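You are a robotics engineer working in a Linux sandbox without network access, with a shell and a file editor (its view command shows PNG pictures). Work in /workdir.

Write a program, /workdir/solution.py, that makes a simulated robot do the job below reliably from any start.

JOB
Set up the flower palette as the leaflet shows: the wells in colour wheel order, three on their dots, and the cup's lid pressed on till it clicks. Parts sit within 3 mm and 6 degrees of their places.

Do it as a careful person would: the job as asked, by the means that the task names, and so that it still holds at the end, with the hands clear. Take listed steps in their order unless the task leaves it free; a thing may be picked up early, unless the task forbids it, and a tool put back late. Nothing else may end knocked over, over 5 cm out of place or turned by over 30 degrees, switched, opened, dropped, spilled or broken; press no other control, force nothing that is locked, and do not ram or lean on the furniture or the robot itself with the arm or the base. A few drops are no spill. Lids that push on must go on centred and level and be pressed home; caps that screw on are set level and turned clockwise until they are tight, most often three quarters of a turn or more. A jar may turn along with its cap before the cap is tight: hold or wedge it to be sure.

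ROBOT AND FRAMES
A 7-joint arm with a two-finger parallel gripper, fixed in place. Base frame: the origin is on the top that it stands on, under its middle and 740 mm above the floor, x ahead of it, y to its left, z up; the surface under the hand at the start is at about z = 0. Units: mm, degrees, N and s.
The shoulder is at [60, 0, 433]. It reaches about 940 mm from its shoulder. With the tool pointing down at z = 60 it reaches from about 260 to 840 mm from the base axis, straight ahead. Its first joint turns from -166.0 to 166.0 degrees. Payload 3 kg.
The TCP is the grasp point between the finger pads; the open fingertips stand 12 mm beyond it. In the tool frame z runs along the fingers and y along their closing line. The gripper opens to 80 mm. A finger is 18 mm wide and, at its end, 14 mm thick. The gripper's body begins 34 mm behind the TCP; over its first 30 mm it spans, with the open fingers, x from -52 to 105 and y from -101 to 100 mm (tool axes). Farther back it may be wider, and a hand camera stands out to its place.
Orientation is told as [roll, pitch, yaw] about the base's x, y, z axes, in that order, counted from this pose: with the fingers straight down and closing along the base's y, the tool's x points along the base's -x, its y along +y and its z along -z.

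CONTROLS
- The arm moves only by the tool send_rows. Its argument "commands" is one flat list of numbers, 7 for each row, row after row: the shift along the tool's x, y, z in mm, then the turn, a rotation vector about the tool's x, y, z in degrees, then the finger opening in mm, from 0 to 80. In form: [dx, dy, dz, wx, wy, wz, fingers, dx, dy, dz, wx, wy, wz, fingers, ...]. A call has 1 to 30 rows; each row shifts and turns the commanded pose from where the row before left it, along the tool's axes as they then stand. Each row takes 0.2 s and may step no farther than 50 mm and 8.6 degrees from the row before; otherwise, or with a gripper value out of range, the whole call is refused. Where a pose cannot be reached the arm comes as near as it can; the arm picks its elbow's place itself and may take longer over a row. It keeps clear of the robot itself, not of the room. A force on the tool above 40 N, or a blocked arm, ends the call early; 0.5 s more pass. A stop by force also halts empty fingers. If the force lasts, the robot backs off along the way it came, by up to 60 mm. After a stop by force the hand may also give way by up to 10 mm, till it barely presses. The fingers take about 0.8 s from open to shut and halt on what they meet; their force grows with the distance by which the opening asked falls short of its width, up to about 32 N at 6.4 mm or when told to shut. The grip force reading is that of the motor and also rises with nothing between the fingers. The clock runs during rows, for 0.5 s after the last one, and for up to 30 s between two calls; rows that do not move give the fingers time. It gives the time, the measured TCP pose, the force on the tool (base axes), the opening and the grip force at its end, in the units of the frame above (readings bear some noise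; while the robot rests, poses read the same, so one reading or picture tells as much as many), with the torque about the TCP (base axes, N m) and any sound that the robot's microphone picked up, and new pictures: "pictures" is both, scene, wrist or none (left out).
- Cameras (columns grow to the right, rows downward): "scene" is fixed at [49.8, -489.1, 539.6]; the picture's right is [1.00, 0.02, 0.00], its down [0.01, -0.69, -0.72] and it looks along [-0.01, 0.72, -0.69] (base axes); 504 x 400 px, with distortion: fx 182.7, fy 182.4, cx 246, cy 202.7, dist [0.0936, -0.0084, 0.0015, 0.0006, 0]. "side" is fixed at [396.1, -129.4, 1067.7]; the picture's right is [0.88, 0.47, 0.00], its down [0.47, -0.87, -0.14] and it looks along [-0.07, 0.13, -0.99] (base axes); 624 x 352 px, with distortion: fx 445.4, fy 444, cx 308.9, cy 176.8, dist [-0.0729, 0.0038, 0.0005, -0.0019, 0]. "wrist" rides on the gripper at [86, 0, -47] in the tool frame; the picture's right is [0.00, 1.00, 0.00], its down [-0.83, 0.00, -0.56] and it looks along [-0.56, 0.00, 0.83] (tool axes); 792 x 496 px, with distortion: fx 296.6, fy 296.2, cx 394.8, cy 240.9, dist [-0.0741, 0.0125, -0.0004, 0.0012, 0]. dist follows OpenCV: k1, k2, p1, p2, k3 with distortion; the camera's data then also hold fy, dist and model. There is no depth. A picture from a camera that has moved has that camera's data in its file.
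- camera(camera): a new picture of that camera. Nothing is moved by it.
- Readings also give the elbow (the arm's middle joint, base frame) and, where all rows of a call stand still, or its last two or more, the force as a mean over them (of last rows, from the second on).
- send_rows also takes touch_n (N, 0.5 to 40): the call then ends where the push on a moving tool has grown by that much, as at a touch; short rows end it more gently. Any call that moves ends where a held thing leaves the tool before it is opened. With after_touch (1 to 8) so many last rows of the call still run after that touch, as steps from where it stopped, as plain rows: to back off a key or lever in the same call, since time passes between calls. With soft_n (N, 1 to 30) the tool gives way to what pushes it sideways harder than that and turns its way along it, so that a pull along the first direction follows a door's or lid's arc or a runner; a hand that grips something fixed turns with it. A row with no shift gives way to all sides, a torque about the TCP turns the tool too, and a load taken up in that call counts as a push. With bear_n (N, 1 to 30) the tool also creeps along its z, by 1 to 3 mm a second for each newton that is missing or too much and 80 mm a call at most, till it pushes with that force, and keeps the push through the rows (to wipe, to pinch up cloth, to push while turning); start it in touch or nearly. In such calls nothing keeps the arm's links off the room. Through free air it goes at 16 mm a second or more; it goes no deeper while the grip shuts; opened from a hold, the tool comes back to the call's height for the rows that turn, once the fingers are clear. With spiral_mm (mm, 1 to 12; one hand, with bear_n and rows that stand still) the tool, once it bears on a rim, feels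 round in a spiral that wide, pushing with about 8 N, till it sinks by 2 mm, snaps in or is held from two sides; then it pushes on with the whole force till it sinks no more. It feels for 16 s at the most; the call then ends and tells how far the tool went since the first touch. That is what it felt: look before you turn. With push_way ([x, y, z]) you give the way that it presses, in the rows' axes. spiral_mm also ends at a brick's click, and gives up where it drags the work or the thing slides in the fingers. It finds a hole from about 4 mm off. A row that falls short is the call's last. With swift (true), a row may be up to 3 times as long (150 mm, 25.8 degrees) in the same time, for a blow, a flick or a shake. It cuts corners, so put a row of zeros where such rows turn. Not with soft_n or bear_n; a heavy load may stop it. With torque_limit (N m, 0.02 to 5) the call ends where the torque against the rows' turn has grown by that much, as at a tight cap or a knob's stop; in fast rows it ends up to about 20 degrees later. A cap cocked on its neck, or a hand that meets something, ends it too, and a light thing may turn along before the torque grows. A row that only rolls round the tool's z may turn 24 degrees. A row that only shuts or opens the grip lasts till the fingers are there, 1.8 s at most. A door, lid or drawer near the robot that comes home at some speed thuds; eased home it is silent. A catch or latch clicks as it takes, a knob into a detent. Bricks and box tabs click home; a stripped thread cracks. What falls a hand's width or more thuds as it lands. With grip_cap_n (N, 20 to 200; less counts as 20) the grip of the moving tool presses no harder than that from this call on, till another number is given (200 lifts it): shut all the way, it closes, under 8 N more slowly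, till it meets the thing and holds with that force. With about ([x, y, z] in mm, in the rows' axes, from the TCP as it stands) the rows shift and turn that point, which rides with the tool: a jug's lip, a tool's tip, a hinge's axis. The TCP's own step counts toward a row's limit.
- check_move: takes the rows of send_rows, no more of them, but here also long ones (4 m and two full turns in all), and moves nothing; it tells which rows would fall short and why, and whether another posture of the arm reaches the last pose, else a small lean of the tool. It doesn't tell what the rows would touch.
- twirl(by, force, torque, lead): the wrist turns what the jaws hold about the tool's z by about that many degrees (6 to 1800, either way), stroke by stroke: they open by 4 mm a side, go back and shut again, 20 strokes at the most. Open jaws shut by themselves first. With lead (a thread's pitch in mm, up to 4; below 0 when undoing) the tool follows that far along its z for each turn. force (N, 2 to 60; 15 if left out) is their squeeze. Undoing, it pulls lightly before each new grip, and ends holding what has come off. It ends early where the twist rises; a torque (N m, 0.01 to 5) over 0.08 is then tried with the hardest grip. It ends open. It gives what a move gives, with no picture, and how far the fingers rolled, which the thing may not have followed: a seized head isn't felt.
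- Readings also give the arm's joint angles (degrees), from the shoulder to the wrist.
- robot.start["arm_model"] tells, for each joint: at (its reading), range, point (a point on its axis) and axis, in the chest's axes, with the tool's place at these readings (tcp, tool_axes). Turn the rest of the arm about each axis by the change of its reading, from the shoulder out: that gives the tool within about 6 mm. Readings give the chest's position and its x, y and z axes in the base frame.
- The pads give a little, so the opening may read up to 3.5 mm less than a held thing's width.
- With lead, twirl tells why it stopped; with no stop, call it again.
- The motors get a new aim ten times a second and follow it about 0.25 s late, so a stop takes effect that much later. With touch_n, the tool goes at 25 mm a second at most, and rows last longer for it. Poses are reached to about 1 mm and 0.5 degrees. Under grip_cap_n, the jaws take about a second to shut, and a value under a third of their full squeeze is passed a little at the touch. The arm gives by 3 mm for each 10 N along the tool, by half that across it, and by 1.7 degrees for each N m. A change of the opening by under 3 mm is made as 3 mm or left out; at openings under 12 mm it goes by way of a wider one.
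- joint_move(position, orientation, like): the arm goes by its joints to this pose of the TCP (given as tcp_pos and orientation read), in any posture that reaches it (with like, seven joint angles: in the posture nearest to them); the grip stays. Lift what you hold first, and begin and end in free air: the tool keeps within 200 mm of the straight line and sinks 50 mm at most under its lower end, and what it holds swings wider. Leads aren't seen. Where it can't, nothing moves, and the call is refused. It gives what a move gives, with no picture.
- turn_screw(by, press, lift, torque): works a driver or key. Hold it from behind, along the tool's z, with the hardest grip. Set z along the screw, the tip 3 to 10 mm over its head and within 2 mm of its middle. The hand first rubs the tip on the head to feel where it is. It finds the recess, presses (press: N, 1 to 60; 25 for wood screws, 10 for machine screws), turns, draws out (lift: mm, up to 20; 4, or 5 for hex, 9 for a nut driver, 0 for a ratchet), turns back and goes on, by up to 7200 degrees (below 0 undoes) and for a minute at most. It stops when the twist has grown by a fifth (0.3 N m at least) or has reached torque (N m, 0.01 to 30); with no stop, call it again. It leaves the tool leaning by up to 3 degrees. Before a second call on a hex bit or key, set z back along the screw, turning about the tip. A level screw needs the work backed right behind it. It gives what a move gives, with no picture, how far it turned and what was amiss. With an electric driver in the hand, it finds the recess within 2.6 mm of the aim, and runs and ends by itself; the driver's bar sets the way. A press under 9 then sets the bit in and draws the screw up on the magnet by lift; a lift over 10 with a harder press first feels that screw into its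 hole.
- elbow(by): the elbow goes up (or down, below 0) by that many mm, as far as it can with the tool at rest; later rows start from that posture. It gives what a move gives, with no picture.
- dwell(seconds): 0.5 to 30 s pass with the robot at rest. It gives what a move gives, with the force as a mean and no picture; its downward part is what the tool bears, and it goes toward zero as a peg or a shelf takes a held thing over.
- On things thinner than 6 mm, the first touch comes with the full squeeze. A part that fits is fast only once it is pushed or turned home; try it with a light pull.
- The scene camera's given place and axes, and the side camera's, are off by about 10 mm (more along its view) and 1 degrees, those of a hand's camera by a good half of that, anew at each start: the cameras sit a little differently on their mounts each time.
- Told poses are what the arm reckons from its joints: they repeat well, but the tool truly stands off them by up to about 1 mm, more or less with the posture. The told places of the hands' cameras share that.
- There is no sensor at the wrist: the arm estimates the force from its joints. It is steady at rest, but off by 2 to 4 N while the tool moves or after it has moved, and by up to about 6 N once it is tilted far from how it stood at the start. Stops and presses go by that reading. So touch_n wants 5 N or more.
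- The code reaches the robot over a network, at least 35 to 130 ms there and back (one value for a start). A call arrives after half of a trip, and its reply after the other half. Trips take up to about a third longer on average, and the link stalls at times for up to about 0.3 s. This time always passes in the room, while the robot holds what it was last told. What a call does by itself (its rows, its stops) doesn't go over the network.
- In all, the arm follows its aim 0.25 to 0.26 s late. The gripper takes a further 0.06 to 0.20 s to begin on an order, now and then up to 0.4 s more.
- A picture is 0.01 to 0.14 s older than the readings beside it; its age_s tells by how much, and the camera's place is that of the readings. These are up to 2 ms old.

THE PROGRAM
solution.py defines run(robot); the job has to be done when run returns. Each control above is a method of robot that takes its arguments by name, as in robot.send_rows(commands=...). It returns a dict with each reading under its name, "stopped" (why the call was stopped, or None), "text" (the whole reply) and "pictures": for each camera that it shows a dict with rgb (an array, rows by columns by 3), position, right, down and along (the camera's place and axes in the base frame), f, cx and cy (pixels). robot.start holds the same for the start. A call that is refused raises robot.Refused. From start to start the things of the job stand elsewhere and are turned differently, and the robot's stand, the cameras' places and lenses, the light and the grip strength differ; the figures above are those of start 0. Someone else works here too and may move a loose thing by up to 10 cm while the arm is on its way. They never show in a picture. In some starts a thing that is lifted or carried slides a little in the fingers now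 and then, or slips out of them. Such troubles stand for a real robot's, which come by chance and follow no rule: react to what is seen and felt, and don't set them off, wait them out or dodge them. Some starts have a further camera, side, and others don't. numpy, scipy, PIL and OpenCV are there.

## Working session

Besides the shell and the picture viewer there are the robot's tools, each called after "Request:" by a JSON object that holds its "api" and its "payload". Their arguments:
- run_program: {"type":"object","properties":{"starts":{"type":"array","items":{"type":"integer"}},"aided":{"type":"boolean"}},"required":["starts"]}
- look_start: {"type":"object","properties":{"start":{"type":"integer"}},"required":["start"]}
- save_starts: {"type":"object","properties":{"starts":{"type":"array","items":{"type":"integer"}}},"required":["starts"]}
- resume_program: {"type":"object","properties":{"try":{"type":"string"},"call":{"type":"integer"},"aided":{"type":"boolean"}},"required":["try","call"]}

Start 0 reads:
t: 0.0
tcp_pos: [349.7, 284.5, 249.6]
orientation: [0.0, 0.0, -0.1]
wrist_force: [0.0, 0.0, 0.0]
wrist_torque: [0.0, 0.0, 0.0]
grip_width: 79.9
grasp_force: 0.0
joint angles: [41.0, -3.8, 3.6, 155.1, 0.5, 28.7, 44.2]
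elbow: [102.9, 43.9, 754.0]
chest position: [0.0, -0.0, 433.0]
chest axes: [[1.0, 0.0, 0.0], [0.0, 1.0, 0.0], [0.0, 0.0, 1.0]]
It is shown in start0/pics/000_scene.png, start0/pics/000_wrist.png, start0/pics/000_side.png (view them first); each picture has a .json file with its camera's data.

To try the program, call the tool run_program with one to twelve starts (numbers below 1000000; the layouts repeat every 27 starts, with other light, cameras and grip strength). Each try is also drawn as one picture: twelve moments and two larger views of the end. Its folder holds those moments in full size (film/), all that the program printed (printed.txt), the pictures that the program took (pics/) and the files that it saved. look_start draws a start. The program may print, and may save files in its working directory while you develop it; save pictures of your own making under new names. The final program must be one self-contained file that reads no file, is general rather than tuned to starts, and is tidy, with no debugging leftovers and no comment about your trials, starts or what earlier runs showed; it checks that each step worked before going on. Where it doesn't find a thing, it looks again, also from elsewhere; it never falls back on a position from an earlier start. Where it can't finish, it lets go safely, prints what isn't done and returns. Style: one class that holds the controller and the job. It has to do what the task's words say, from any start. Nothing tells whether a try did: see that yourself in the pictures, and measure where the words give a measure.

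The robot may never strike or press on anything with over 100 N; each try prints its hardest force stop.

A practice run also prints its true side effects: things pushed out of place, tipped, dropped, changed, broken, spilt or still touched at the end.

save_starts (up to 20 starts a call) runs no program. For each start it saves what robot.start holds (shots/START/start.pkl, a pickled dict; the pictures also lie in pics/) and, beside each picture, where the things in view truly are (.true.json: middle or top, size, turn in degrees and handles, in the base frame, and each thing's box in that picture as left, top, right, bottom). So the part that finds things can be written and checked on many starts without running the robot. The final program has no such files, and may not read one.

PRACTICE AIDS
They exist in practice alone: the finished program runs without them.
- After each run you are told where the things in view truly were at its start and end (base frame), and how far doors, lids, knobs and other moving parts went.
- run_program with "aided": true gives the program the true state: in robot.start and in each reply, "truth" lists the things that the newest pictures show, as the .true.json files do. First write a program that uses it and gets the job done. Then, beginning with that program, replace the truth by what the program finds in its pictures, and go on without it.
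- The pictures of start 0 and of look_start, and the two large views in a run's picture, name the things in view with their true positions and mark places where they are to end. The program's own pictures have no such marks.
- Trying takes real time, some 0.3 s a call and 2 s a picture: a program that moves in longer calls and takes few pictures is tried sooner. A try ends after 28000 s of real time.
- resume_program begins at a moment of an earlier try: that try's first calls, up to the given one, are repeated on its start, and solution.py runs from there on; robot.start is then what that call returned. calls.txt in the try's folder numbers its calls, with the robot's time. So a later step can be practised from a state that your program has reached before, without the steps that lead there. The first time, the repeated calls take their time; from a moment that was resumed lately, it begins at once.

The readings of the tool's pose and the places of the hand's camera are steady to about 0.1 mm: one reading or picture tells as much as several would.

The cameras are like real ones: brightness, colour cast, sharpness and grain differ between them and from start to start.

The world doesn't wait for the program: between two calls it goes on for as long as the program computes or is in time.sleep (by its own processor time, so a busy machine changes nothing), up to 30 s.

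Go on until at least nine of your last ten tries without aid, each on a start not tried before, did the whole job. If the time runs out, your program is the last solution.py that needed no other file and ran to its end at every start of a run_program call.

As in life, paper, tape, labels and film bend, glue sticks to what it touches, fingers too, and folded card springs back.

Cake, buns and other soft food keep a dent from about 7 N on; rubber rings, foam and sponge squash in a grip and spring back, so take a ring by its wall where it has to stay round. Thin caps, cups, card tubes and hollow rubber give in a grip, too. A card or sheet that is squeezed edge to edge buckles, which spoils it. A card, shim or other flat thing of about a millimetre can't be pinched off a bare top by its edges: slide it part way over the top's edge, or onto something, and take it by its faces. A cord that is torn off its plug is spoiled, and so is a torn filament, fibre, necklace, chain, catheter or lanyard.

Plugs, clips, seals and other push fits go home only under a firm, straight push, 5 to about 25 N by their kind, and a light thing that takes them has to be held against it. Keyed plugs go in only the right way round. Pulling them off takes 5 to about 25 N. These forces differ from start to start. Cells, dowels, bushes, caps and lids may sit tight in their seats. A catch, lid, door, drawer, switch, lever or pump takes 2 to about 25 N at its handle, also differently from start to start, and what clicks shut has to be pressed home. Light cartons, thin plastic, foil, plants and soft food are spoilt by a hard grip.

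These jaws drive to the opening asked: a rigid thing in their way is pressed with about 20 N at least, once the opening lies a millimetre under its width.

```bash
cd /workdir; ls -laR . | head -50; cat start0/pics/*.json; nproc; python3 -c "import cv2, scipy, numpy; print(cv2.__version__, scipy.__version__, numpy.__version__)"; pip list 2>/dev/null
```

```text
.:
total 16
drwxr-xr-x  4 agent agent 4096 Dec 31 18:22 .
drwxr-xr-x 22 root  root  4096 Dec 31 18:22 ..
drwxr-xr-x  2 agent agent 4096 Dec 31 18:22 pics
drwxr-xr-x  3 agent agent 4096 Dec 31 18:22 start0

./pics:
total 8
drwxr-xr-x 2 agent agent 4096 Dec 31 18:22 .
drwxr-xr-x 4 agent agent 4096 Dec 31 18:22 ..

./start0:
total 12
drwxr-xr-x 3 agent agent 4096 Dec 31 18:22 .
drwxr-xr-x 4 agent agent 4096 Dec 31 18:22 ..
drwxr-xr-x 2 agent agent 4096 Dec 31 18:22 pics

./start0/pics:
total 1028
drwxr-xr-x 2 agent agent   4096 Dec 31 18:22 .
drwxr-xr-x 3 agent agent   4096 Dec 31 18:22 ..
-rw-r--r-- 1 agent agent    271 Jan  1  1970 000_scene.json
-rw-r--r-- 1 agent agent 256966 Jan  1  1970 000_scene.png
-rw-r--r-- 1 agent agent    274 Jan  1  1970 000_side.json
-rw-r--r-- 1 agent agent 310058 Jan  1  1970 000_side.png
-rw-r--r-- 1 agent agent    272 Jan  1  1970 000_wrist.json
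-rw-r--r-- 1 agent agent 459284 Jan  1  1970 000_wrist.png
{"position": [49.8, -489.1, 539.6], "right": [0.9998, 0.0196, 0.0], "down": [0.0136, -0.6944, -0.7195], "along": [-0.0141, 0.7194, -0.6945], "f": 182.7, "cx": 246.0, "cy": 202.7, "fy": 182.4, "dist": [0.0936, -0.0084, 0.0015, 0.0006, 0], "model": "radial", "age_s": 0.08}{"position": [396.1, -129.4, 1067.7], "right": [0.8806, 0.4739, 0.0], "down": [0.4689, -0.8715, -0.1436], "along": [-0.068, 0.1264, -0.9896], "f": 445.4, "cx": 308.9, "cy": 176.8, "fy": 444.0, "dist": [-0.0729, 0.0038, 0.0005, -0.0019, 0], "model": "radial", "age_s": 0.057}{"position": [264.5, 284.6, 296.8], "right": [0.002, 1.0, -0.0005], "down": [0.8263, -0.0014, 0.5633], "along": [0.5633, -0.0015, -0.8263], "f": 296.6, "cx": 394.8, "cy": 240.9, "fy": 296.2, "dist": [-0.0741, 0.0125, -0.0004, 0.0012, 0], "model": "radial", "age_s": 0.024}2
4.12.0 1.16.1 2.3.5
```

View /workdir/start0/pics/000_scene.png

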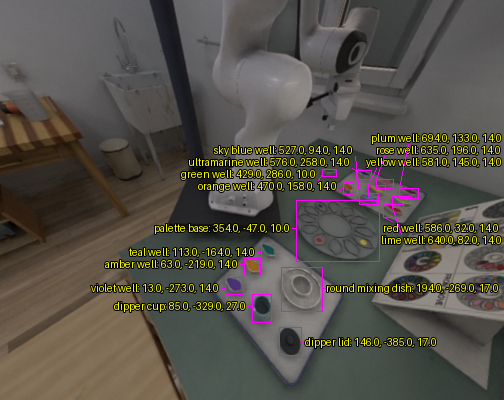

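View /workdir/start0/pics/000_wrist.png

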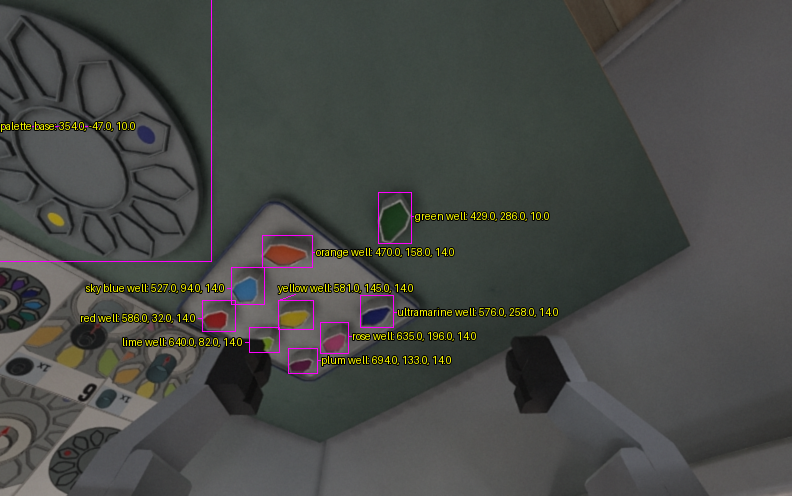

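View /workdir/start0/pics/000_side.png

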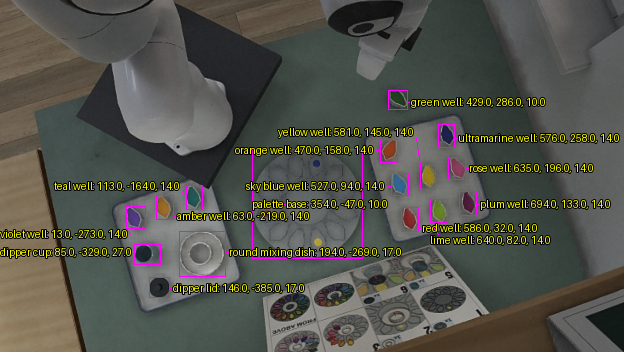

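Request:
{"api": "save_starts", "payload": {"starts": [0,1,2,3,4,5,6,7,8,9,10,11,12,13,14,15,16,17,18,19]}}

```text
shots/0: start.pkl, pics/000_scene.true.json, pics/000_wrist.true.json, pics/000_side.true.json
shots/1: start.pkl, pics/000_scene.true.json, pics/000_wrist.true.json, pics/000_side.true.json
shots/2: start.pkl, pics/000_scene.true.json, pics/000_wrist.true.json, pics/000_side.true.json
shots/3: start.pkl, pics/000_scene.true.json, pics/000_wrist.true.json, pics/000_side.true.json
shots/4: start.pkl, pics/000_scene.true.json, pics/000_wrist.true.json, pics/000_side.true.json
shots/5: start.pkl, pics/000_scene.true.json, pics/000_wrist.true.json, pics/000_side.true.json
shots/6: start.pkl, pics/000_scene.true.json, pics/000_wrist.true.json, pics/000_side.true.json
shots/7: start.pkl, pics/000_scene.true.json, pics/000_wrist.true.json, pics/000_side.true.json
shots/8: start.pkl, pics/000_scene.true.json, pics/000_wrist.true.json, pics/000_side.true.json
shots/9: start.pkl, pics/000_scene.true.json, pics/000_wrist.true.json, pics/000_side.true.json
shots/10: start.pkl, pics/000_scene.true.json, pics/000_wrist.true.json, pics/000_side.true.json
shots/11: start.pkl, pics/000_scene.true.json, pics/000_wrist.true.json, pics/000_side.true.json
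shots/12: start.pkl, pics/000_scene.true.json, pics/000_wrist.true.json, pics/000_side.true.json
shots/13: start.pkl, pics/000_scene.true.json, pics/000_wrist.true.json, pics/000_side.true.json
shots/14: start.pkl, pics/000_scene.true.json, pics/000_wrist.true.json, pics/000_side.true.json
shots/15: start.pkl, pics/000_scene.true.json, pics/000_wrist.true.json, pics/000_side.true.json
shots/16: start.pkl, pics/000_scene.true.json, pics/000_wrist.true.json, pics/000_side.true.json
shots/17: start.pkl, pics/000_scene.true.json, pics/000_wrist.true.json, pics/000_side.true.json
shots/18: start.pkl, pics/000_scene.true.json, pics/000_wrist.true.json, pics/000_side.true.json
shots/19: start.pkl, pics/000_scene.true.json, pics/000_wrist.true.json, pics/000_side.true.json
```

Request:
{"api": "look_start", "payload": {"start": 1}}

```text
t: 0.0
tcp_pos: [22.3, 424.6, 239.7]
orientation: [0.1, 0.1, 0.0]
wrist_force: [0.0, 0.0, 0.0]
wrist_torque: [0.0, 0.0, 0.0]
grip_width: 80.0
grasp_force: 0.1
joint angles: [93.3, 0.6, 1.7, 151.6, 0.1, 27.7, 94.9]
elbow: [52.9, 86.0, 748.1]
chest position: [0.1, 0.1, 433.1]
chest axes: [[1.0, 0.0, 0.0], [0.0, 1.0, 0.0], [0.0, 0.0, 1.0]]
pictures: runs/002_start1/pics/000_scene.png, runs/002_start1/pics/000_wrist.png, runs/002_start1/pics/000_side.png
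```

Request:
{"api": "save_starts", "payload": {"starts": [20,21,22,23,24,25,26,27,28,29,30,31,32,33,34,35,36,37,38,39]}}

```text
shots/20: start.pkl, pics/000_scene.true.json, pics/000_wrist.true.json, pics/000_side.true.json
shots/21: start.pkl, pics/000_scene.true.json, pics/000_wrist.true.json, pics/000_side.true.json
shots/22: start.pkl, pics/000_scene.true.json, pics/000_wrist.true.json, pics/000_side.true.json
shots/23: start.pkl, pics/000_scene.true.json, pics/000_wrist.true.json, pics/000_side.true.json
shots/24: start.pkl, pics/000_scene.true.json, pics/000_wrist.true.json, pics/000_side.true.json
shots/25: start.pkl, pics/000_scene.true.json, pics/000_wrist.true.json, pics/000_side.true.json
shots/26: start.pkl, pics/000_scene.true.json, pics/000_wrist.true.json, pics/000_side.true.json
shots/27: start.pkl, pics/000_scene.true.json, pics/000_wrist.true.json, pics/000_side.true.json
shots/28: start.pkl, pics/000_scene.true.json, pics/000_wrist.true.json, pics/000_side.true.json
shots/29: start.pkl, pics/000_scene.true.json, pics/000_wrist.true.json, pics/000_side.true.json
shots/30: start.pkl, pics/000_scene.true.json, pics/000_wrist.true.json, pics/000_side.true.json
shots/31: start.pkl, pics/000_scene.true.json, pics/000_wrist.true.json, pics/000_side.true.json
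shots/32: start.pkl, pics/000_scene.true.json, pics/000_wrist.true.json, pics/000_side.true.json
shots/33: start.pkl, pics/000_scene.true.json, pics/000_wrist.true.json, pics/000_side.true.json
shots/34: start.pkl, pics/000_scene.true.json, pics/000_wrist.true.json, pics/000_side.true.json
shots/35: start.pkl, pics/000_scene.true.json, pics/000_wrist.true.json, pics/000_side.true.json
shots/36: start.pkl, pics/000_scene.true.json, pics/000_wrist.true.json, pics/000_side.true.json
shots/37: start.pkl, pics/000_scene.true.json, pics/000_wrist.true.json, pics/000_side.true.json
shots/38: start.pkl, pics/000_scene.true.json, pics/000_wrist.true.json, pics/000_side.true.json
shots/39: start.pkl, pics/000_scene.true.json, pics/000_wrist.true.json, pics/000_side.true.json
```

```bash
cd /workdir; ls -R shots/0; cat shots/0/pics/000_side.true.json; python3 -c "
import pickle
d=pickle.load(open('shots/0/start.pkl','rb'))
for k,v in d.items():
    if k=='pictures':
        for c,p in v.items(): print(c,{a:(b if a!='rgb' else b.shape) for a,b in p.items()})
    else: print(k,v)
"
```

```text
shots/0:
pics
start.pkl

shots/0/pics:
000_scene.json
000_scene.png
000_scene.true.json
000_side.json
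000_side.png
000_side.true.json
000_wrist.json
000_wrist.png
000_wrist.true.json
{"time_s": 0.0, "things": [{"name": "palette base", "centre": [354.0, -47.0, 10.0], "size": [262.0, 262.0, 19.0], "yaw": -136.0, "tilt": 0, "foot_top_z": [0.0, 19.0], "box": [252, 149, 362, 258]}, {"name": "yellow well", "centre": [581.0, 145.0, 14.0], "size": [32.0, 56.0, 20.0], "yaw": -149.0, "tilt": 0, "foot_top_z": [4.0, 24.0], "box": [420, 165, 435, 189]}, {"name": "amber well", "centre": [63.0, -219.0, 14.0], "size": [32.0, 56.0, 20.0], "yaw": -133.0, "tilt": 0, "foot_top_z": [4.0, 24.0], "box": [156, 195, 173, 219]}, {"name": "orange well", "centre": [470.0, 158.0, 14.0], "size": [32.0, 56.0, 20.0], "yaw": -177.0, "tilt": 0, "foot_top_z": [4.0, 24.0], "box": [380, 139, 397, 162]}, {"name": "red well", "centre": [586.0, 32.0, 14.0], "size": [32.0, 56.0, 20.0], "yaw": -138.0, "tilt": 0, "foot_top_z": [4.0, 24.0], "box": [401, 207, 418, 231]}, {"name": "rose well", "centre": [635.0, 196.0, 14.0], "size": [32.0, 56.0, 20.0], "yaw": -126.0, "tilt": 0, "foot_top_z": [4.0, 24.0], "box": [448, 157, 465, 179]}, {"name": "plum well", "centre": [694.0, 133.0, 14.0], "size": [32.0, 56.0, 20.0], "yaw": -139.0, "tilt": 0, "foot_top_z": [4.0, 24.0], "box": [459, 191, 476, 215]}, {"name": "violet well", "centre": [13.0, -273.0, 14.0], "size": [32.0, 56.0, 20.0], "yaw": -123.0, "tilt": 0, "foot_top_z": [4.0, 24.0], "box": [126, 206, 145, 228]}, {"name": "ultramarine well", "centre": [576.0, 258.0, 14.0], "size": [32.0, 56.0, 20.0], "yaw": -140.0, "tilt": 0, "foot_top_z": [4.0, 24.0], "box": [438, 124, 454, 147]}, {"name": "sky blue well", "centre": [527.0, 94.0, 14.0], "size": [32.0, 56.0, 20.0], "yaw": -128.0, "tilt": 0, "foot_top_z": [4.0, 24.0], "box": [391, 173, 408, 195]}, {"name": "teal well", "centre":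 [113.0, -164.0, 14.0], "size": [32.0, 56.0, 20.0], "yaw": -137.0, "tilt": 0, "foot_top_z": [4.0, 24.0], "box": [186, 185, 202, 209]}, {"name": "green well", "centre": [429.0, 286.0, 10.0], "size": [32.0, 56.0, 20.0], "yaw": 73.0, "tilt": 0, "foot_top_z": [0.0, 20.0], "box": [388, 90, 407, 109]}, {"name": "lime well", "centre": [640.0, 82.0, 14.0], "size": [32.0, 56.0, 20.0], "yaw": -142.0, "tilt": 0, "foot_top_z": [4.0, 24.0], "box": [430, 199, 447, 222]}, {"name": "round mixing dish", "centre": [194.0, -269.0, 17.0], "size": [104.0, 104.0, 26.0], "yaw": 47.0, "tilt": 0, "foot_top_z": [4.0, 30.0], "box": [179, 231, 225, 276]}, {"name": "dipper cup", "centre": [85.0, -329.0, 27.0], "size": [44.0, 44.0, 46.0], "yaw": 47.0, "tilt": 0, "foot_top_z": [4.0, 50.0], "box": [134, 244, 160, 264]}, {"name": "dipper lid", "centre": [146.0, -385.0, 17.0], "size": [47.0, 46.0, 25.0], "yaw": 47.0, "tilt": 0, "foot_top_z": [4.0, 29.0], "box": [149, 277, 169, 297]}]}stopped None
text t: 0.0
tcp_pos: [349.7, 284.5, 249.6]
orientation: [0.0, 0.0, -0.1]
wrist_force: [0.0, 0.0, 0.0]
wrist_torque: [0.0, 0.0, 0.0]
grip_width: 79.9
grasp_force: 0.0
joint angles: [41.0, -3.8, 3.6, 155.1, 0.5, 28.7, 44.2]
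elbow: [102.9, 43.9, 754.0]
chest position: [0.0, -0.0, 433.0]
chest axes: [[1.0, 0.0, 0.0], [0.0, 1.0, 0.0], [0.0, 0.0, 1.0]]
t 0.0
tcp_pos [349.7, 284.5, 249.6]
orientation [0.0, 0.0, -0.1]
wrist_force [0.0, 0.0, 0.0]
wrist_torque [0.0, 0.0, 0.0]
grip_width 79.9
grasp_force 0.0
joint angles [41.0, -3.8, 3.6, 155.1, 0.5, 28.7, 44.2]
elbow [102.9, 43.9, 754.0]
chest position [0.0, -0.0, 433.0]
chest axes [[1.0, 0.0, 0.0], [0.0, 1.0, 0.0], [0.0, 0.0, 1.0]]
scene {'position': array([  49.8, -489.1,  539.6]), 'right': array([0.9998, 0.0196, 0.    ]), 'down': array([ 0.0136, -0.6944, -0.7195]), 'along': array([-0.0141,  0.7194, -0.6945]), 'f': 182.7, 'cx': 246.0, 'cy': 202.7, 'fy': 182.4, 'dist': array([ 0.0936, -0.0084,  0.0015,  0.0006,  0.    ]), 'model': 'radial', 'age_s': 0.08, 'rgb': (400, 504, 3)}
wrist {'position': array([264.5, 284.6, 296.8]), 'right': array([ 2.e-03,  1.e+00, -5.e-04]), 'down': array([ 0.8263, -0.0014,  0.5633]), 'along': array([ 0.5633, -0.0015, -0.8263]), 'f': 296.6, 'cx': 394.8, 'cy': 240.9, 'fy': 296.2, 'dist': array([-0.0741,  0.0125, -0.0004,  0.0012,  0.    ]), 'model': 'radial', 'age_s': 0.024, 'rgb': (496, 792, 3)}
side {'position': array([ 396.1, -129.4, 1067.7]), 'right': array([0.8806, 0.4739, 0.    ]), 'down': array([ 0.4689, -0.8715, -0.1436]), 'along': array([-0.068 ,  0.1264, -0.9896]), 'f': 445.4, 'cx': 308.9, 'cy': 176.8, 'fy': 444.0, 'dist': array([-0.0729,  0.0038,  0.0005, -0.0019,  0.    ]), 'model': 'radial', 'age_s': 0.057, 'rgb': (352, 624, 3)}
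arm_model {'at': [41.01, -3.81, 3.57, 155.13, 0.53, 28.66, 44.19], 'range': [[-164.0, 164.0], [-99.0, 99.0], [-164.0, 164.0], [6.0, 174.0], [-164.0, 164.0], [-33.0, 179.0], [-209.0, 119.0]], 'point': [[60.0, 0.0, 0.0], [60.0, 0.0, 0.0], [44.1, -13.8, 315.3], [102.8, 44.0, 320.8], [286.5, 223.2, 23.5], [286.5, 223.2, 23.5], [349.7, 284.5, -83.5]], 'axis': [[0.0, 0.0, 1.0], [-0.6562, 0.7546, 0.0], [-0.0502, -0.0436, 0.9978], [-0.7017, 0.7124, -0.0041], [0.3444, 0.3341, -0.8774], [-0.6959, 0.7182, 0.0003], [-0.0001, 0.0004, -1.0]], 'slides': [False, False, False, False, False, False, False], 'tcp': [349.6, 284.5, -183.5], 'tool_axes': [[-1.0, 0.0015, 0.0001], [0.0015, 1.0, 0.0004], [-0.0001, 0.0004, -1.0]]}
```

View /workdir/runs/002_start1/pics/000_side.png

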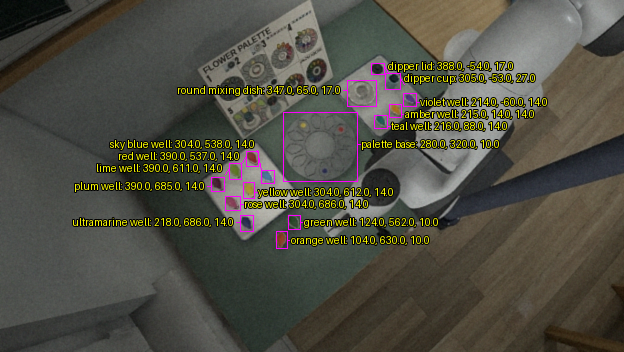

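```bash
cd /workdir; cat > mont.py <<'E'
import sys,cv2,numpy as np
def mont(files,out,cols=3,w=660,gain=None):
    ims=[]
    for f in files:
        im=cv2.imread(f) if isinstance(f,str) else f
        h=int(im.shape[0]*w/im.shape[1]); im=cv2.resize(im,(w,h),interpolation=cv2.INTER_CUBIC)
        if isinstance(f,str): cv2.putText(im,f[-32:],(5,15),0,0.5,(0,255,255),1)
        ims.append(im)
    H=max(i.shape[0] for i in ims)
    ims=[np.pad(i,((0,H-i.shape[0]),(0,0),(0,0))) for i in ims]
    while len(ims)%cols: ims.append(np.zeros_like(ims[0]))
    cv2.imwrite(out,np.vstack([np.hstack(ims[i:i+cols]) for i in range(0,len(ims),cols)]))
if __name__=='__main__':
    mont(sys.argv[4:],sys.argv[1],int(sys.argv[2]),int(sys.argv[3]))
E
python3 mont.py pics/m1.png 3 660 shots/{0,1,2,3,4,5,6,7,8,9,10,11}/pics/000_side.png
python3 - <<'E'
import json,pickle,numpy as np
for s in range(40):
    d=pickle.load(open(f'shots/{s}/start.pkl','rb'))
    th={}
    for c in ['scene','wrist','side']:
        try:
            for t in json.load(open(f'shots/{s}/pics/000_{c}.true.json'))['things']: th[t['name']]=t
        except Exception as e: pass
    b=th['palette base']
    print(s,d['tcp_pos'],d['orientation'],list(d['pictures']),len(th),b['centre'],b['yaw'],b['size'],[ (n[:-5],t['foot_top_z'][0]) for n,t in th.items() if 'well' in n and t['foot_top_z'][0]!=4], [p['rgb'].shape[:2]+(p['f'],) for p in d['pictures'].values()])
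E
```

```text
0 [349.7, 284.5, 249.6] [0.0, 0.0, -0.1] ['scene', 'wrist', 'side'] 16 [354.0, -47.0, 10.0] -136.0 [262.0, 262.0, 19.0] [('green', 0.0)] [(400, 504, 182.7), (496, 792, 296.6), (352, 624, 445.4)]
1 [22.3, 424.6, 239.7] [0.1, 0.1, 0.0] ['scene', 'wrist', 'side'] 16 [280.0, 320.0, 10.0] -90.0 [262.0, 262.0, 19.0] [('orange', 0.0), ('green', 0.0)] [(400, 504, 207.3), (496, 792, 296.6), (352, 624, 310.8)]
2 [335.9, -375.9, 335.7] [0.0, 0.0, 0.0] ['scene', 'wrist', 'side'] 16 [302.0, -131.0, 10.0] -135.0 [262.0, 262.0, 19.0] [('orange', 0.0), ('green', 0.0)] [(400, 504, 157.8), (496, 792, 296.6), (352, 624, 306.2)]
3 [558.2, -47.5, 252.6] [0.0, -0.1, 0.0] ['scene', 'wrist', 'side'] 16 [354.0, -42.0, 10.0] -135.0 [262.0, 262.0, 19.0] [('orange', 0.0)] [(400, 504, 157.8), (496, 792, 296.6), (352, 624, 340.1)]
4 [322.7, 362.9, 246.7] [0.0, 0.0, 0.1] ['scene', 'wrist', 'side'] 16 [280.0, 120.0, 10.0] -90.0 [262.0, 262.0, 19.0] [('green', 0.0)] [(400, 504, 224.0), (496, 792, 296.6), (352, 624, 357.8)]
5 [359.3, 369.6, 338.3] [0.0, 0.0, 0.0] ['scene', 'wrist', 'side'] 16 [363.0, -42.0, 10.0] -136.0 [262.0, 262.0, 19.0] [('orange', 0.0)] [(400, 504, 191.1), (496, 792, 296.6), (352, 624, 315.5)]
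6 [481.6, 61.6, 294.1] [0.0, -0.1, -0.1] ['scene', 'wrist', 'side'] 16 [388.0, -14.0, 10.0] -134.0 [262.0, 262.0, 19.0] [('orange', 0.0)] [(400, 504, 229.4), (496, 792, 296.6), (352, 624, 445.4)]
7 [181.5, 395.8, 323.6] [0.0, 0.0, 0.1] ['scene', 'wrist', 'side'] 16 [304.0, 119.0, 10.0] -86.0 [262.0, 262.0, 19.0] [('orange', 0.0), ('green', 0.0)] [(400, 504, 183.2), (496, 792, 296.6), (352, 624, 320.9)]
8 [241.7, 367.9, 348.8] [0.0, 0.0, 0.2] ['scene', 'wrist', 'side'] 16 [295.0, 25.0, 10.0] -93.0 [262.0, 262.0, 19.0] [('green', 0.0)] [(400, 504, 206.5), (496, 792, 296.6), (352, 624, 433.1)]
9 [417.1, -70.6, 341.6] [0.0, 0.0, 0.0] ['scene', 'wrist', 'side'] 16 [336.0, -106.0, 10.0] -136.0 [262.0, 262.0, 19.0] [] [(400, 504, 157.8), (496, 792, 296.6), (352, 624, 445.4)]
10 [511.6, 159.8, 303.7] [0.0, 0.0, 0.0] ['scene', 'wrist', 'side'] 16 [291.0, 159.0, 10.0] -91.0 [262.0, 262.0, 19.0] [('orange', 0.0)] [(400, 504, 231.9), (496, 792, 296.6), (352, 624, 324.8)]
11 [522.6, -203.3, 245.5] [-0.1, -0.1, 0.1] ['scene', 'wrist', 'side'] 16 [297.0, -126.0, 10.0] -130.0 [262.0, 262.0, 19.0] [('orange', 0.0)] [(400, 504, 198.5), (496, 792, 296.6), (352, 624, 445.4)]
12 [320.9, 308.4, 330.7] [0.1, 0.0, -0.3] ['scene', 'wrist', 'side'] 16 [361.0, -60.0, 10.0] -133.0 [262.0, 262.0, 19.0] [('green', 0.0)] [(400, 504, 173.7), (496, 792, 296.6), (352, 624, 327.4)]
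13 [495.6, 250.1, 323.2] [0.0, 0.0, 0.0] ['scene', 'wrist', 'side'] 16 [404.0, -11.0, 10.0] -133.0 [262.0, 262.0, 19.0] [('orange', 0.0)] [(400, 504, 219.4), (496, 792, 296.6), (352, 624, 354.5)]
14 [362.2, 372.0, 327.8] [0.0, 0.0, 0.0] ['scene', 'wrist', 'side'] 16 [302.0, 119.0, 10.0] -95.0 [262.0, 262.0, 19.0] [('orange', 0.0)] [(400, 504, 229.9), (496, 792, 296.6), (352, 624, 333.9)]
15 [471.0, -216.5, 290.5] [-0.1, 0.0, 0.2] ['scene', 'wrist', 'side'] 16 [292.0, -114.0, 10.0] -134.0 [262.0, 262.0, 19.0] [('orange', 0.0)] [(400, 504, 174.4), (496, 792, 296.6), (352, 624, 445.4)]
16 [439.5, -204.8, 332.8] [0.0, 0.0, 0.0] ['scene', 'wrist', 'side'] 16 [365.0, -67.0, 10.0] -137.0 [262.0, 262.0, 19.0] [('green', 0.0)] [(400, 504, 183.4), (496, 792, 296.6), (352, 624, 388.4)]
17 [351.3, -408.8, 332.3] [0.0, -0.1, -0.1] ['scene', 'wrist', 'side'] 16 [280.0, -126.0, 10.0] -134.0 [262.0, 262.0, 19.0] [('orange', 0.0), ('green', 0.0)] [(400, 504, 201.2), (496, 792, 296.6), (352, 624, 412.0)]
18 [493.6, -26.3, 313.0] [0.0, 0.0, 0.0] ['scene', 'wrist', 'side'] 16 [290.0, 122.0, 10.0] -86.0 [262.0, 262.0, 19.0] [] [(400, 504, 180.1), (496, 792, 296.6), (352, 624, 445.4)]
19 [515.4, 217.1, 293.4] [0.1, 0.0, 0.1] ['scene', 'wrist', 'side'] 16 [220.0, -194.0, 10.0] -133.0 [262.0, 262.0, 19.0] [('orange', 0.0)] [(400, 504, 157.8), (496, 792, 296.6), (352, 624, 445.4)]
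20 [437.7, 209.2, 326.5] [0.0, 0.0, 0.0] ['scene', 'wrist', 'side'] 16 [389.0, -7.0, 10.0] -135.0 [262.0, 262.0, 19.0] [('green', 0.0)] [(400, 504, 202.0), (496, 792, 296.6), (352, 624, 359.3)]
21 [129.1, 541.9, 298.2] [0.0, 0.0, 0.0] ['scene', 'wrist', 'side'] 16 [291.0, 320.0, 10.0] -95.0 [262.0, 262.0, 19.0] [('green', 0.0)] [(400, 504, 157.8), (496, 792, 296.6), (352, 624, 372.9)]
22 [469.0, 23.7, 345.3] [0.0, 0.1, -0.1] ['scene', 'wrist', 'side'] 16 [322.0, -78.0, 10.0] -136.0 [262.0, 262.0, 19.0] [('green', 0.0)] [(400, 504, 159.5), (496, 792, 296.6), (352, 624, 445.4)]
23 [507.5, 235.9, 256.3] [0.0, 0.0, 0.1] ['scene', 'wrist', 'side'] 16 [308.0, 23.0, 10.0] -88.0 [262.0, 262.0, 19.0] [('green', 0.0)] [(400, 504, 246.3), (496, 792, 296.6), (352, 624, 330.3)]
24 [482.0, -53.3, 258.6] [0.0, 0.0, 0.0] ['scene', 'wrist', 'side'] 16 [297.0, -121.0, 10.0] -133.0 [262.0, 262.0, 19.0] [('orange', 0.0), ('green', 0.0)] [(400, 504, 199.1), (496, 792, 296.6), (352, 624, 445.4)]
25 [470.3, 121.9, 282.5] [0.0, -0.1, 0.0] ['scene', 'wrist', 'side'] 16 [293.0, 317.0, 10.0] -90.0 [262.0, 262.0, 19.0] [('green', 0.0)] [(400, 504, 233.3), (496, 792, 296.6), (352, 624, 445.4)]
26 [507.9, 235.1, 303.0] [0.0, 0.0, 0.0] ['scene', 'wrist', 'side'] 16 [283.0, -113.0, 10.0] -135.0 [262.0, 262.0, 19.0] [] [(400, 504, 157.8), (496, 792, 296.6), (352, 624, 445.4)]
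27 [493.0, 170.5, 290.6] [0.0, 0.0, 0.0] ['scene', 'wrist', 'side'] 16 [354.0, -47.0, 10.0] -136.0 [262.0, 262.0, 19.0] [('green', 0.0)] [(400, 504, 202.7), (496, 792, 296.6), (352, 624, 445.4)]
28 [480.0, 288.3, 278.6] [0.0, 0.0, 0.0] ['scene', 'wrist', 'side'] 16 [280.0, 320.0, 10.0] -90.0 [262.0, 262.0, 19.0] [('orange', 0.0), ('green', 0.0)] [(400, 504, 167.3), (496, 792, 296.6), (352, 624, 399.6)]
29 [420.6, -241.8, 239.8] [0.0, 0.0, 0.0] ['scene', 'wrist', 'side'] 16 [302.0, -131.0, 10.0] -135.0 [262.0, 262.0, 19.0] [('orange', 0.0), ('green', 0.0)] [(400, 504, 222.3), (496, 792, 296.6), (352, 624, 352.6)]
30 [484.9, -25.8, 264.1] [0.0, -0.1, 0.1] ['scene', 'wrist', 'side'] 16 [354.0, -42.0, 10.0] -135.0 [262.0, 262.0, 19.0] [('orange', 0.0)] [(400, 504, 231.9), (496, 792, 296.6), (352, 624, 445.4)]
31 [396.3, 279.8, 251.9] [-0.1, 0.0, 0.1] ['scene', 'wrist', 'side'] 16 [280.0, 120.0, 10.0] -90.0 [262.0, 262.0, 19.0] [('green', 0.0)] [(400, 504, 195.7), (496, 792, 296.6), (352, 624, 445.4)]
32 [389.1, -300.4, 296.8] [0.0, 0.0, 0.0] ['scene', 'wrist', 'side'] 16 [363.0, -42.0, 10.0] -136.0 [262.0, 262.0, 19.0] [('orange', 0.0)] [(400, 504, 252.6), (496, 792, 296.6), (352, 624, 319.2)]
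33 [536.1, 38.8, 278.4] [0.0, 0.0, 0.0] ['scene', 'wrist', 'side'] 16 [388.0, -14.0, 10.0] -134.0 [262.0, 262.0, 19.0] [('orange', 0.0)] [(400, 504, 204.3), (496, 792, 296.6), (352, 624, 445.4)]
34 [498.7, 252.3, 307.6] [0.0, 0.1, 0.1] ['scene', 'wrist', 'side'] 16 [304.0, 119.0, 10.0] -86.0 [262.0, 262.0, 19.0] [('orange', 0.0), ('green', 0.0)] [(400, 504, 185.7), (496, 792, 296.6), (352, 624, 355.6)]
35 [350.4, 257.5, 265.1] [0.0, 0.0, 0.0] ['scene', 'wrist', 'side'] 16 [295.0, 25.0, 10.0] -93.0 [262.0, 262.0, 19.0] [('petal well', 0.0)] [(400, 504, 253.1), (496, 792, 296.6), (352, 624, 375.6)]
36 [483.4, 43.3, 267.9] [0.0, 0.0, 0.0] ['scene', 'wrist', 'side'] 16 [336.0, -106.0, 10.0] -136.0 [262.0, 262.0, 19.0] [] [(400, 504, 190.5), (496, 792, 296.6), (352, 624, 445.4)]
37 [464.4, 311.8, 295.5] [-0.1, 0.0, 0.1] ['scene', 'wrist', 'side'] 16 [291.0, 159.0, 10.0] -91.0 [262.0, 262.0, 19.0] [('orange', 0.0)] [(400, 504, 200.1), (496, 792, 296.6), (352, 624, 321.4)]
38 [466.8, 140.0, 298.3] [0.0, 0.0, 0.0] ['scene', 'wrist', 'side'] 16 [297.0, -126.0, 10.0] -130.0 [262.0, 262.0, 19.0] [('orange', 0.0)] [(400, 504, 157.8), (496, 792, 296.6), (352, 624, 445.4)]
39 [484.1, 35.6, 294.5] [0.0, -0.1, 0.0] ['scene', 'wrist', 'side'] 16 [361.0, -60.0, 10.0] -133.0 [262.0, 262.0, 19.0] [('green', 0.0)] [(400, 504, 157.8), (496, 792, 296.6), (352, 624, 404.7)]
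```

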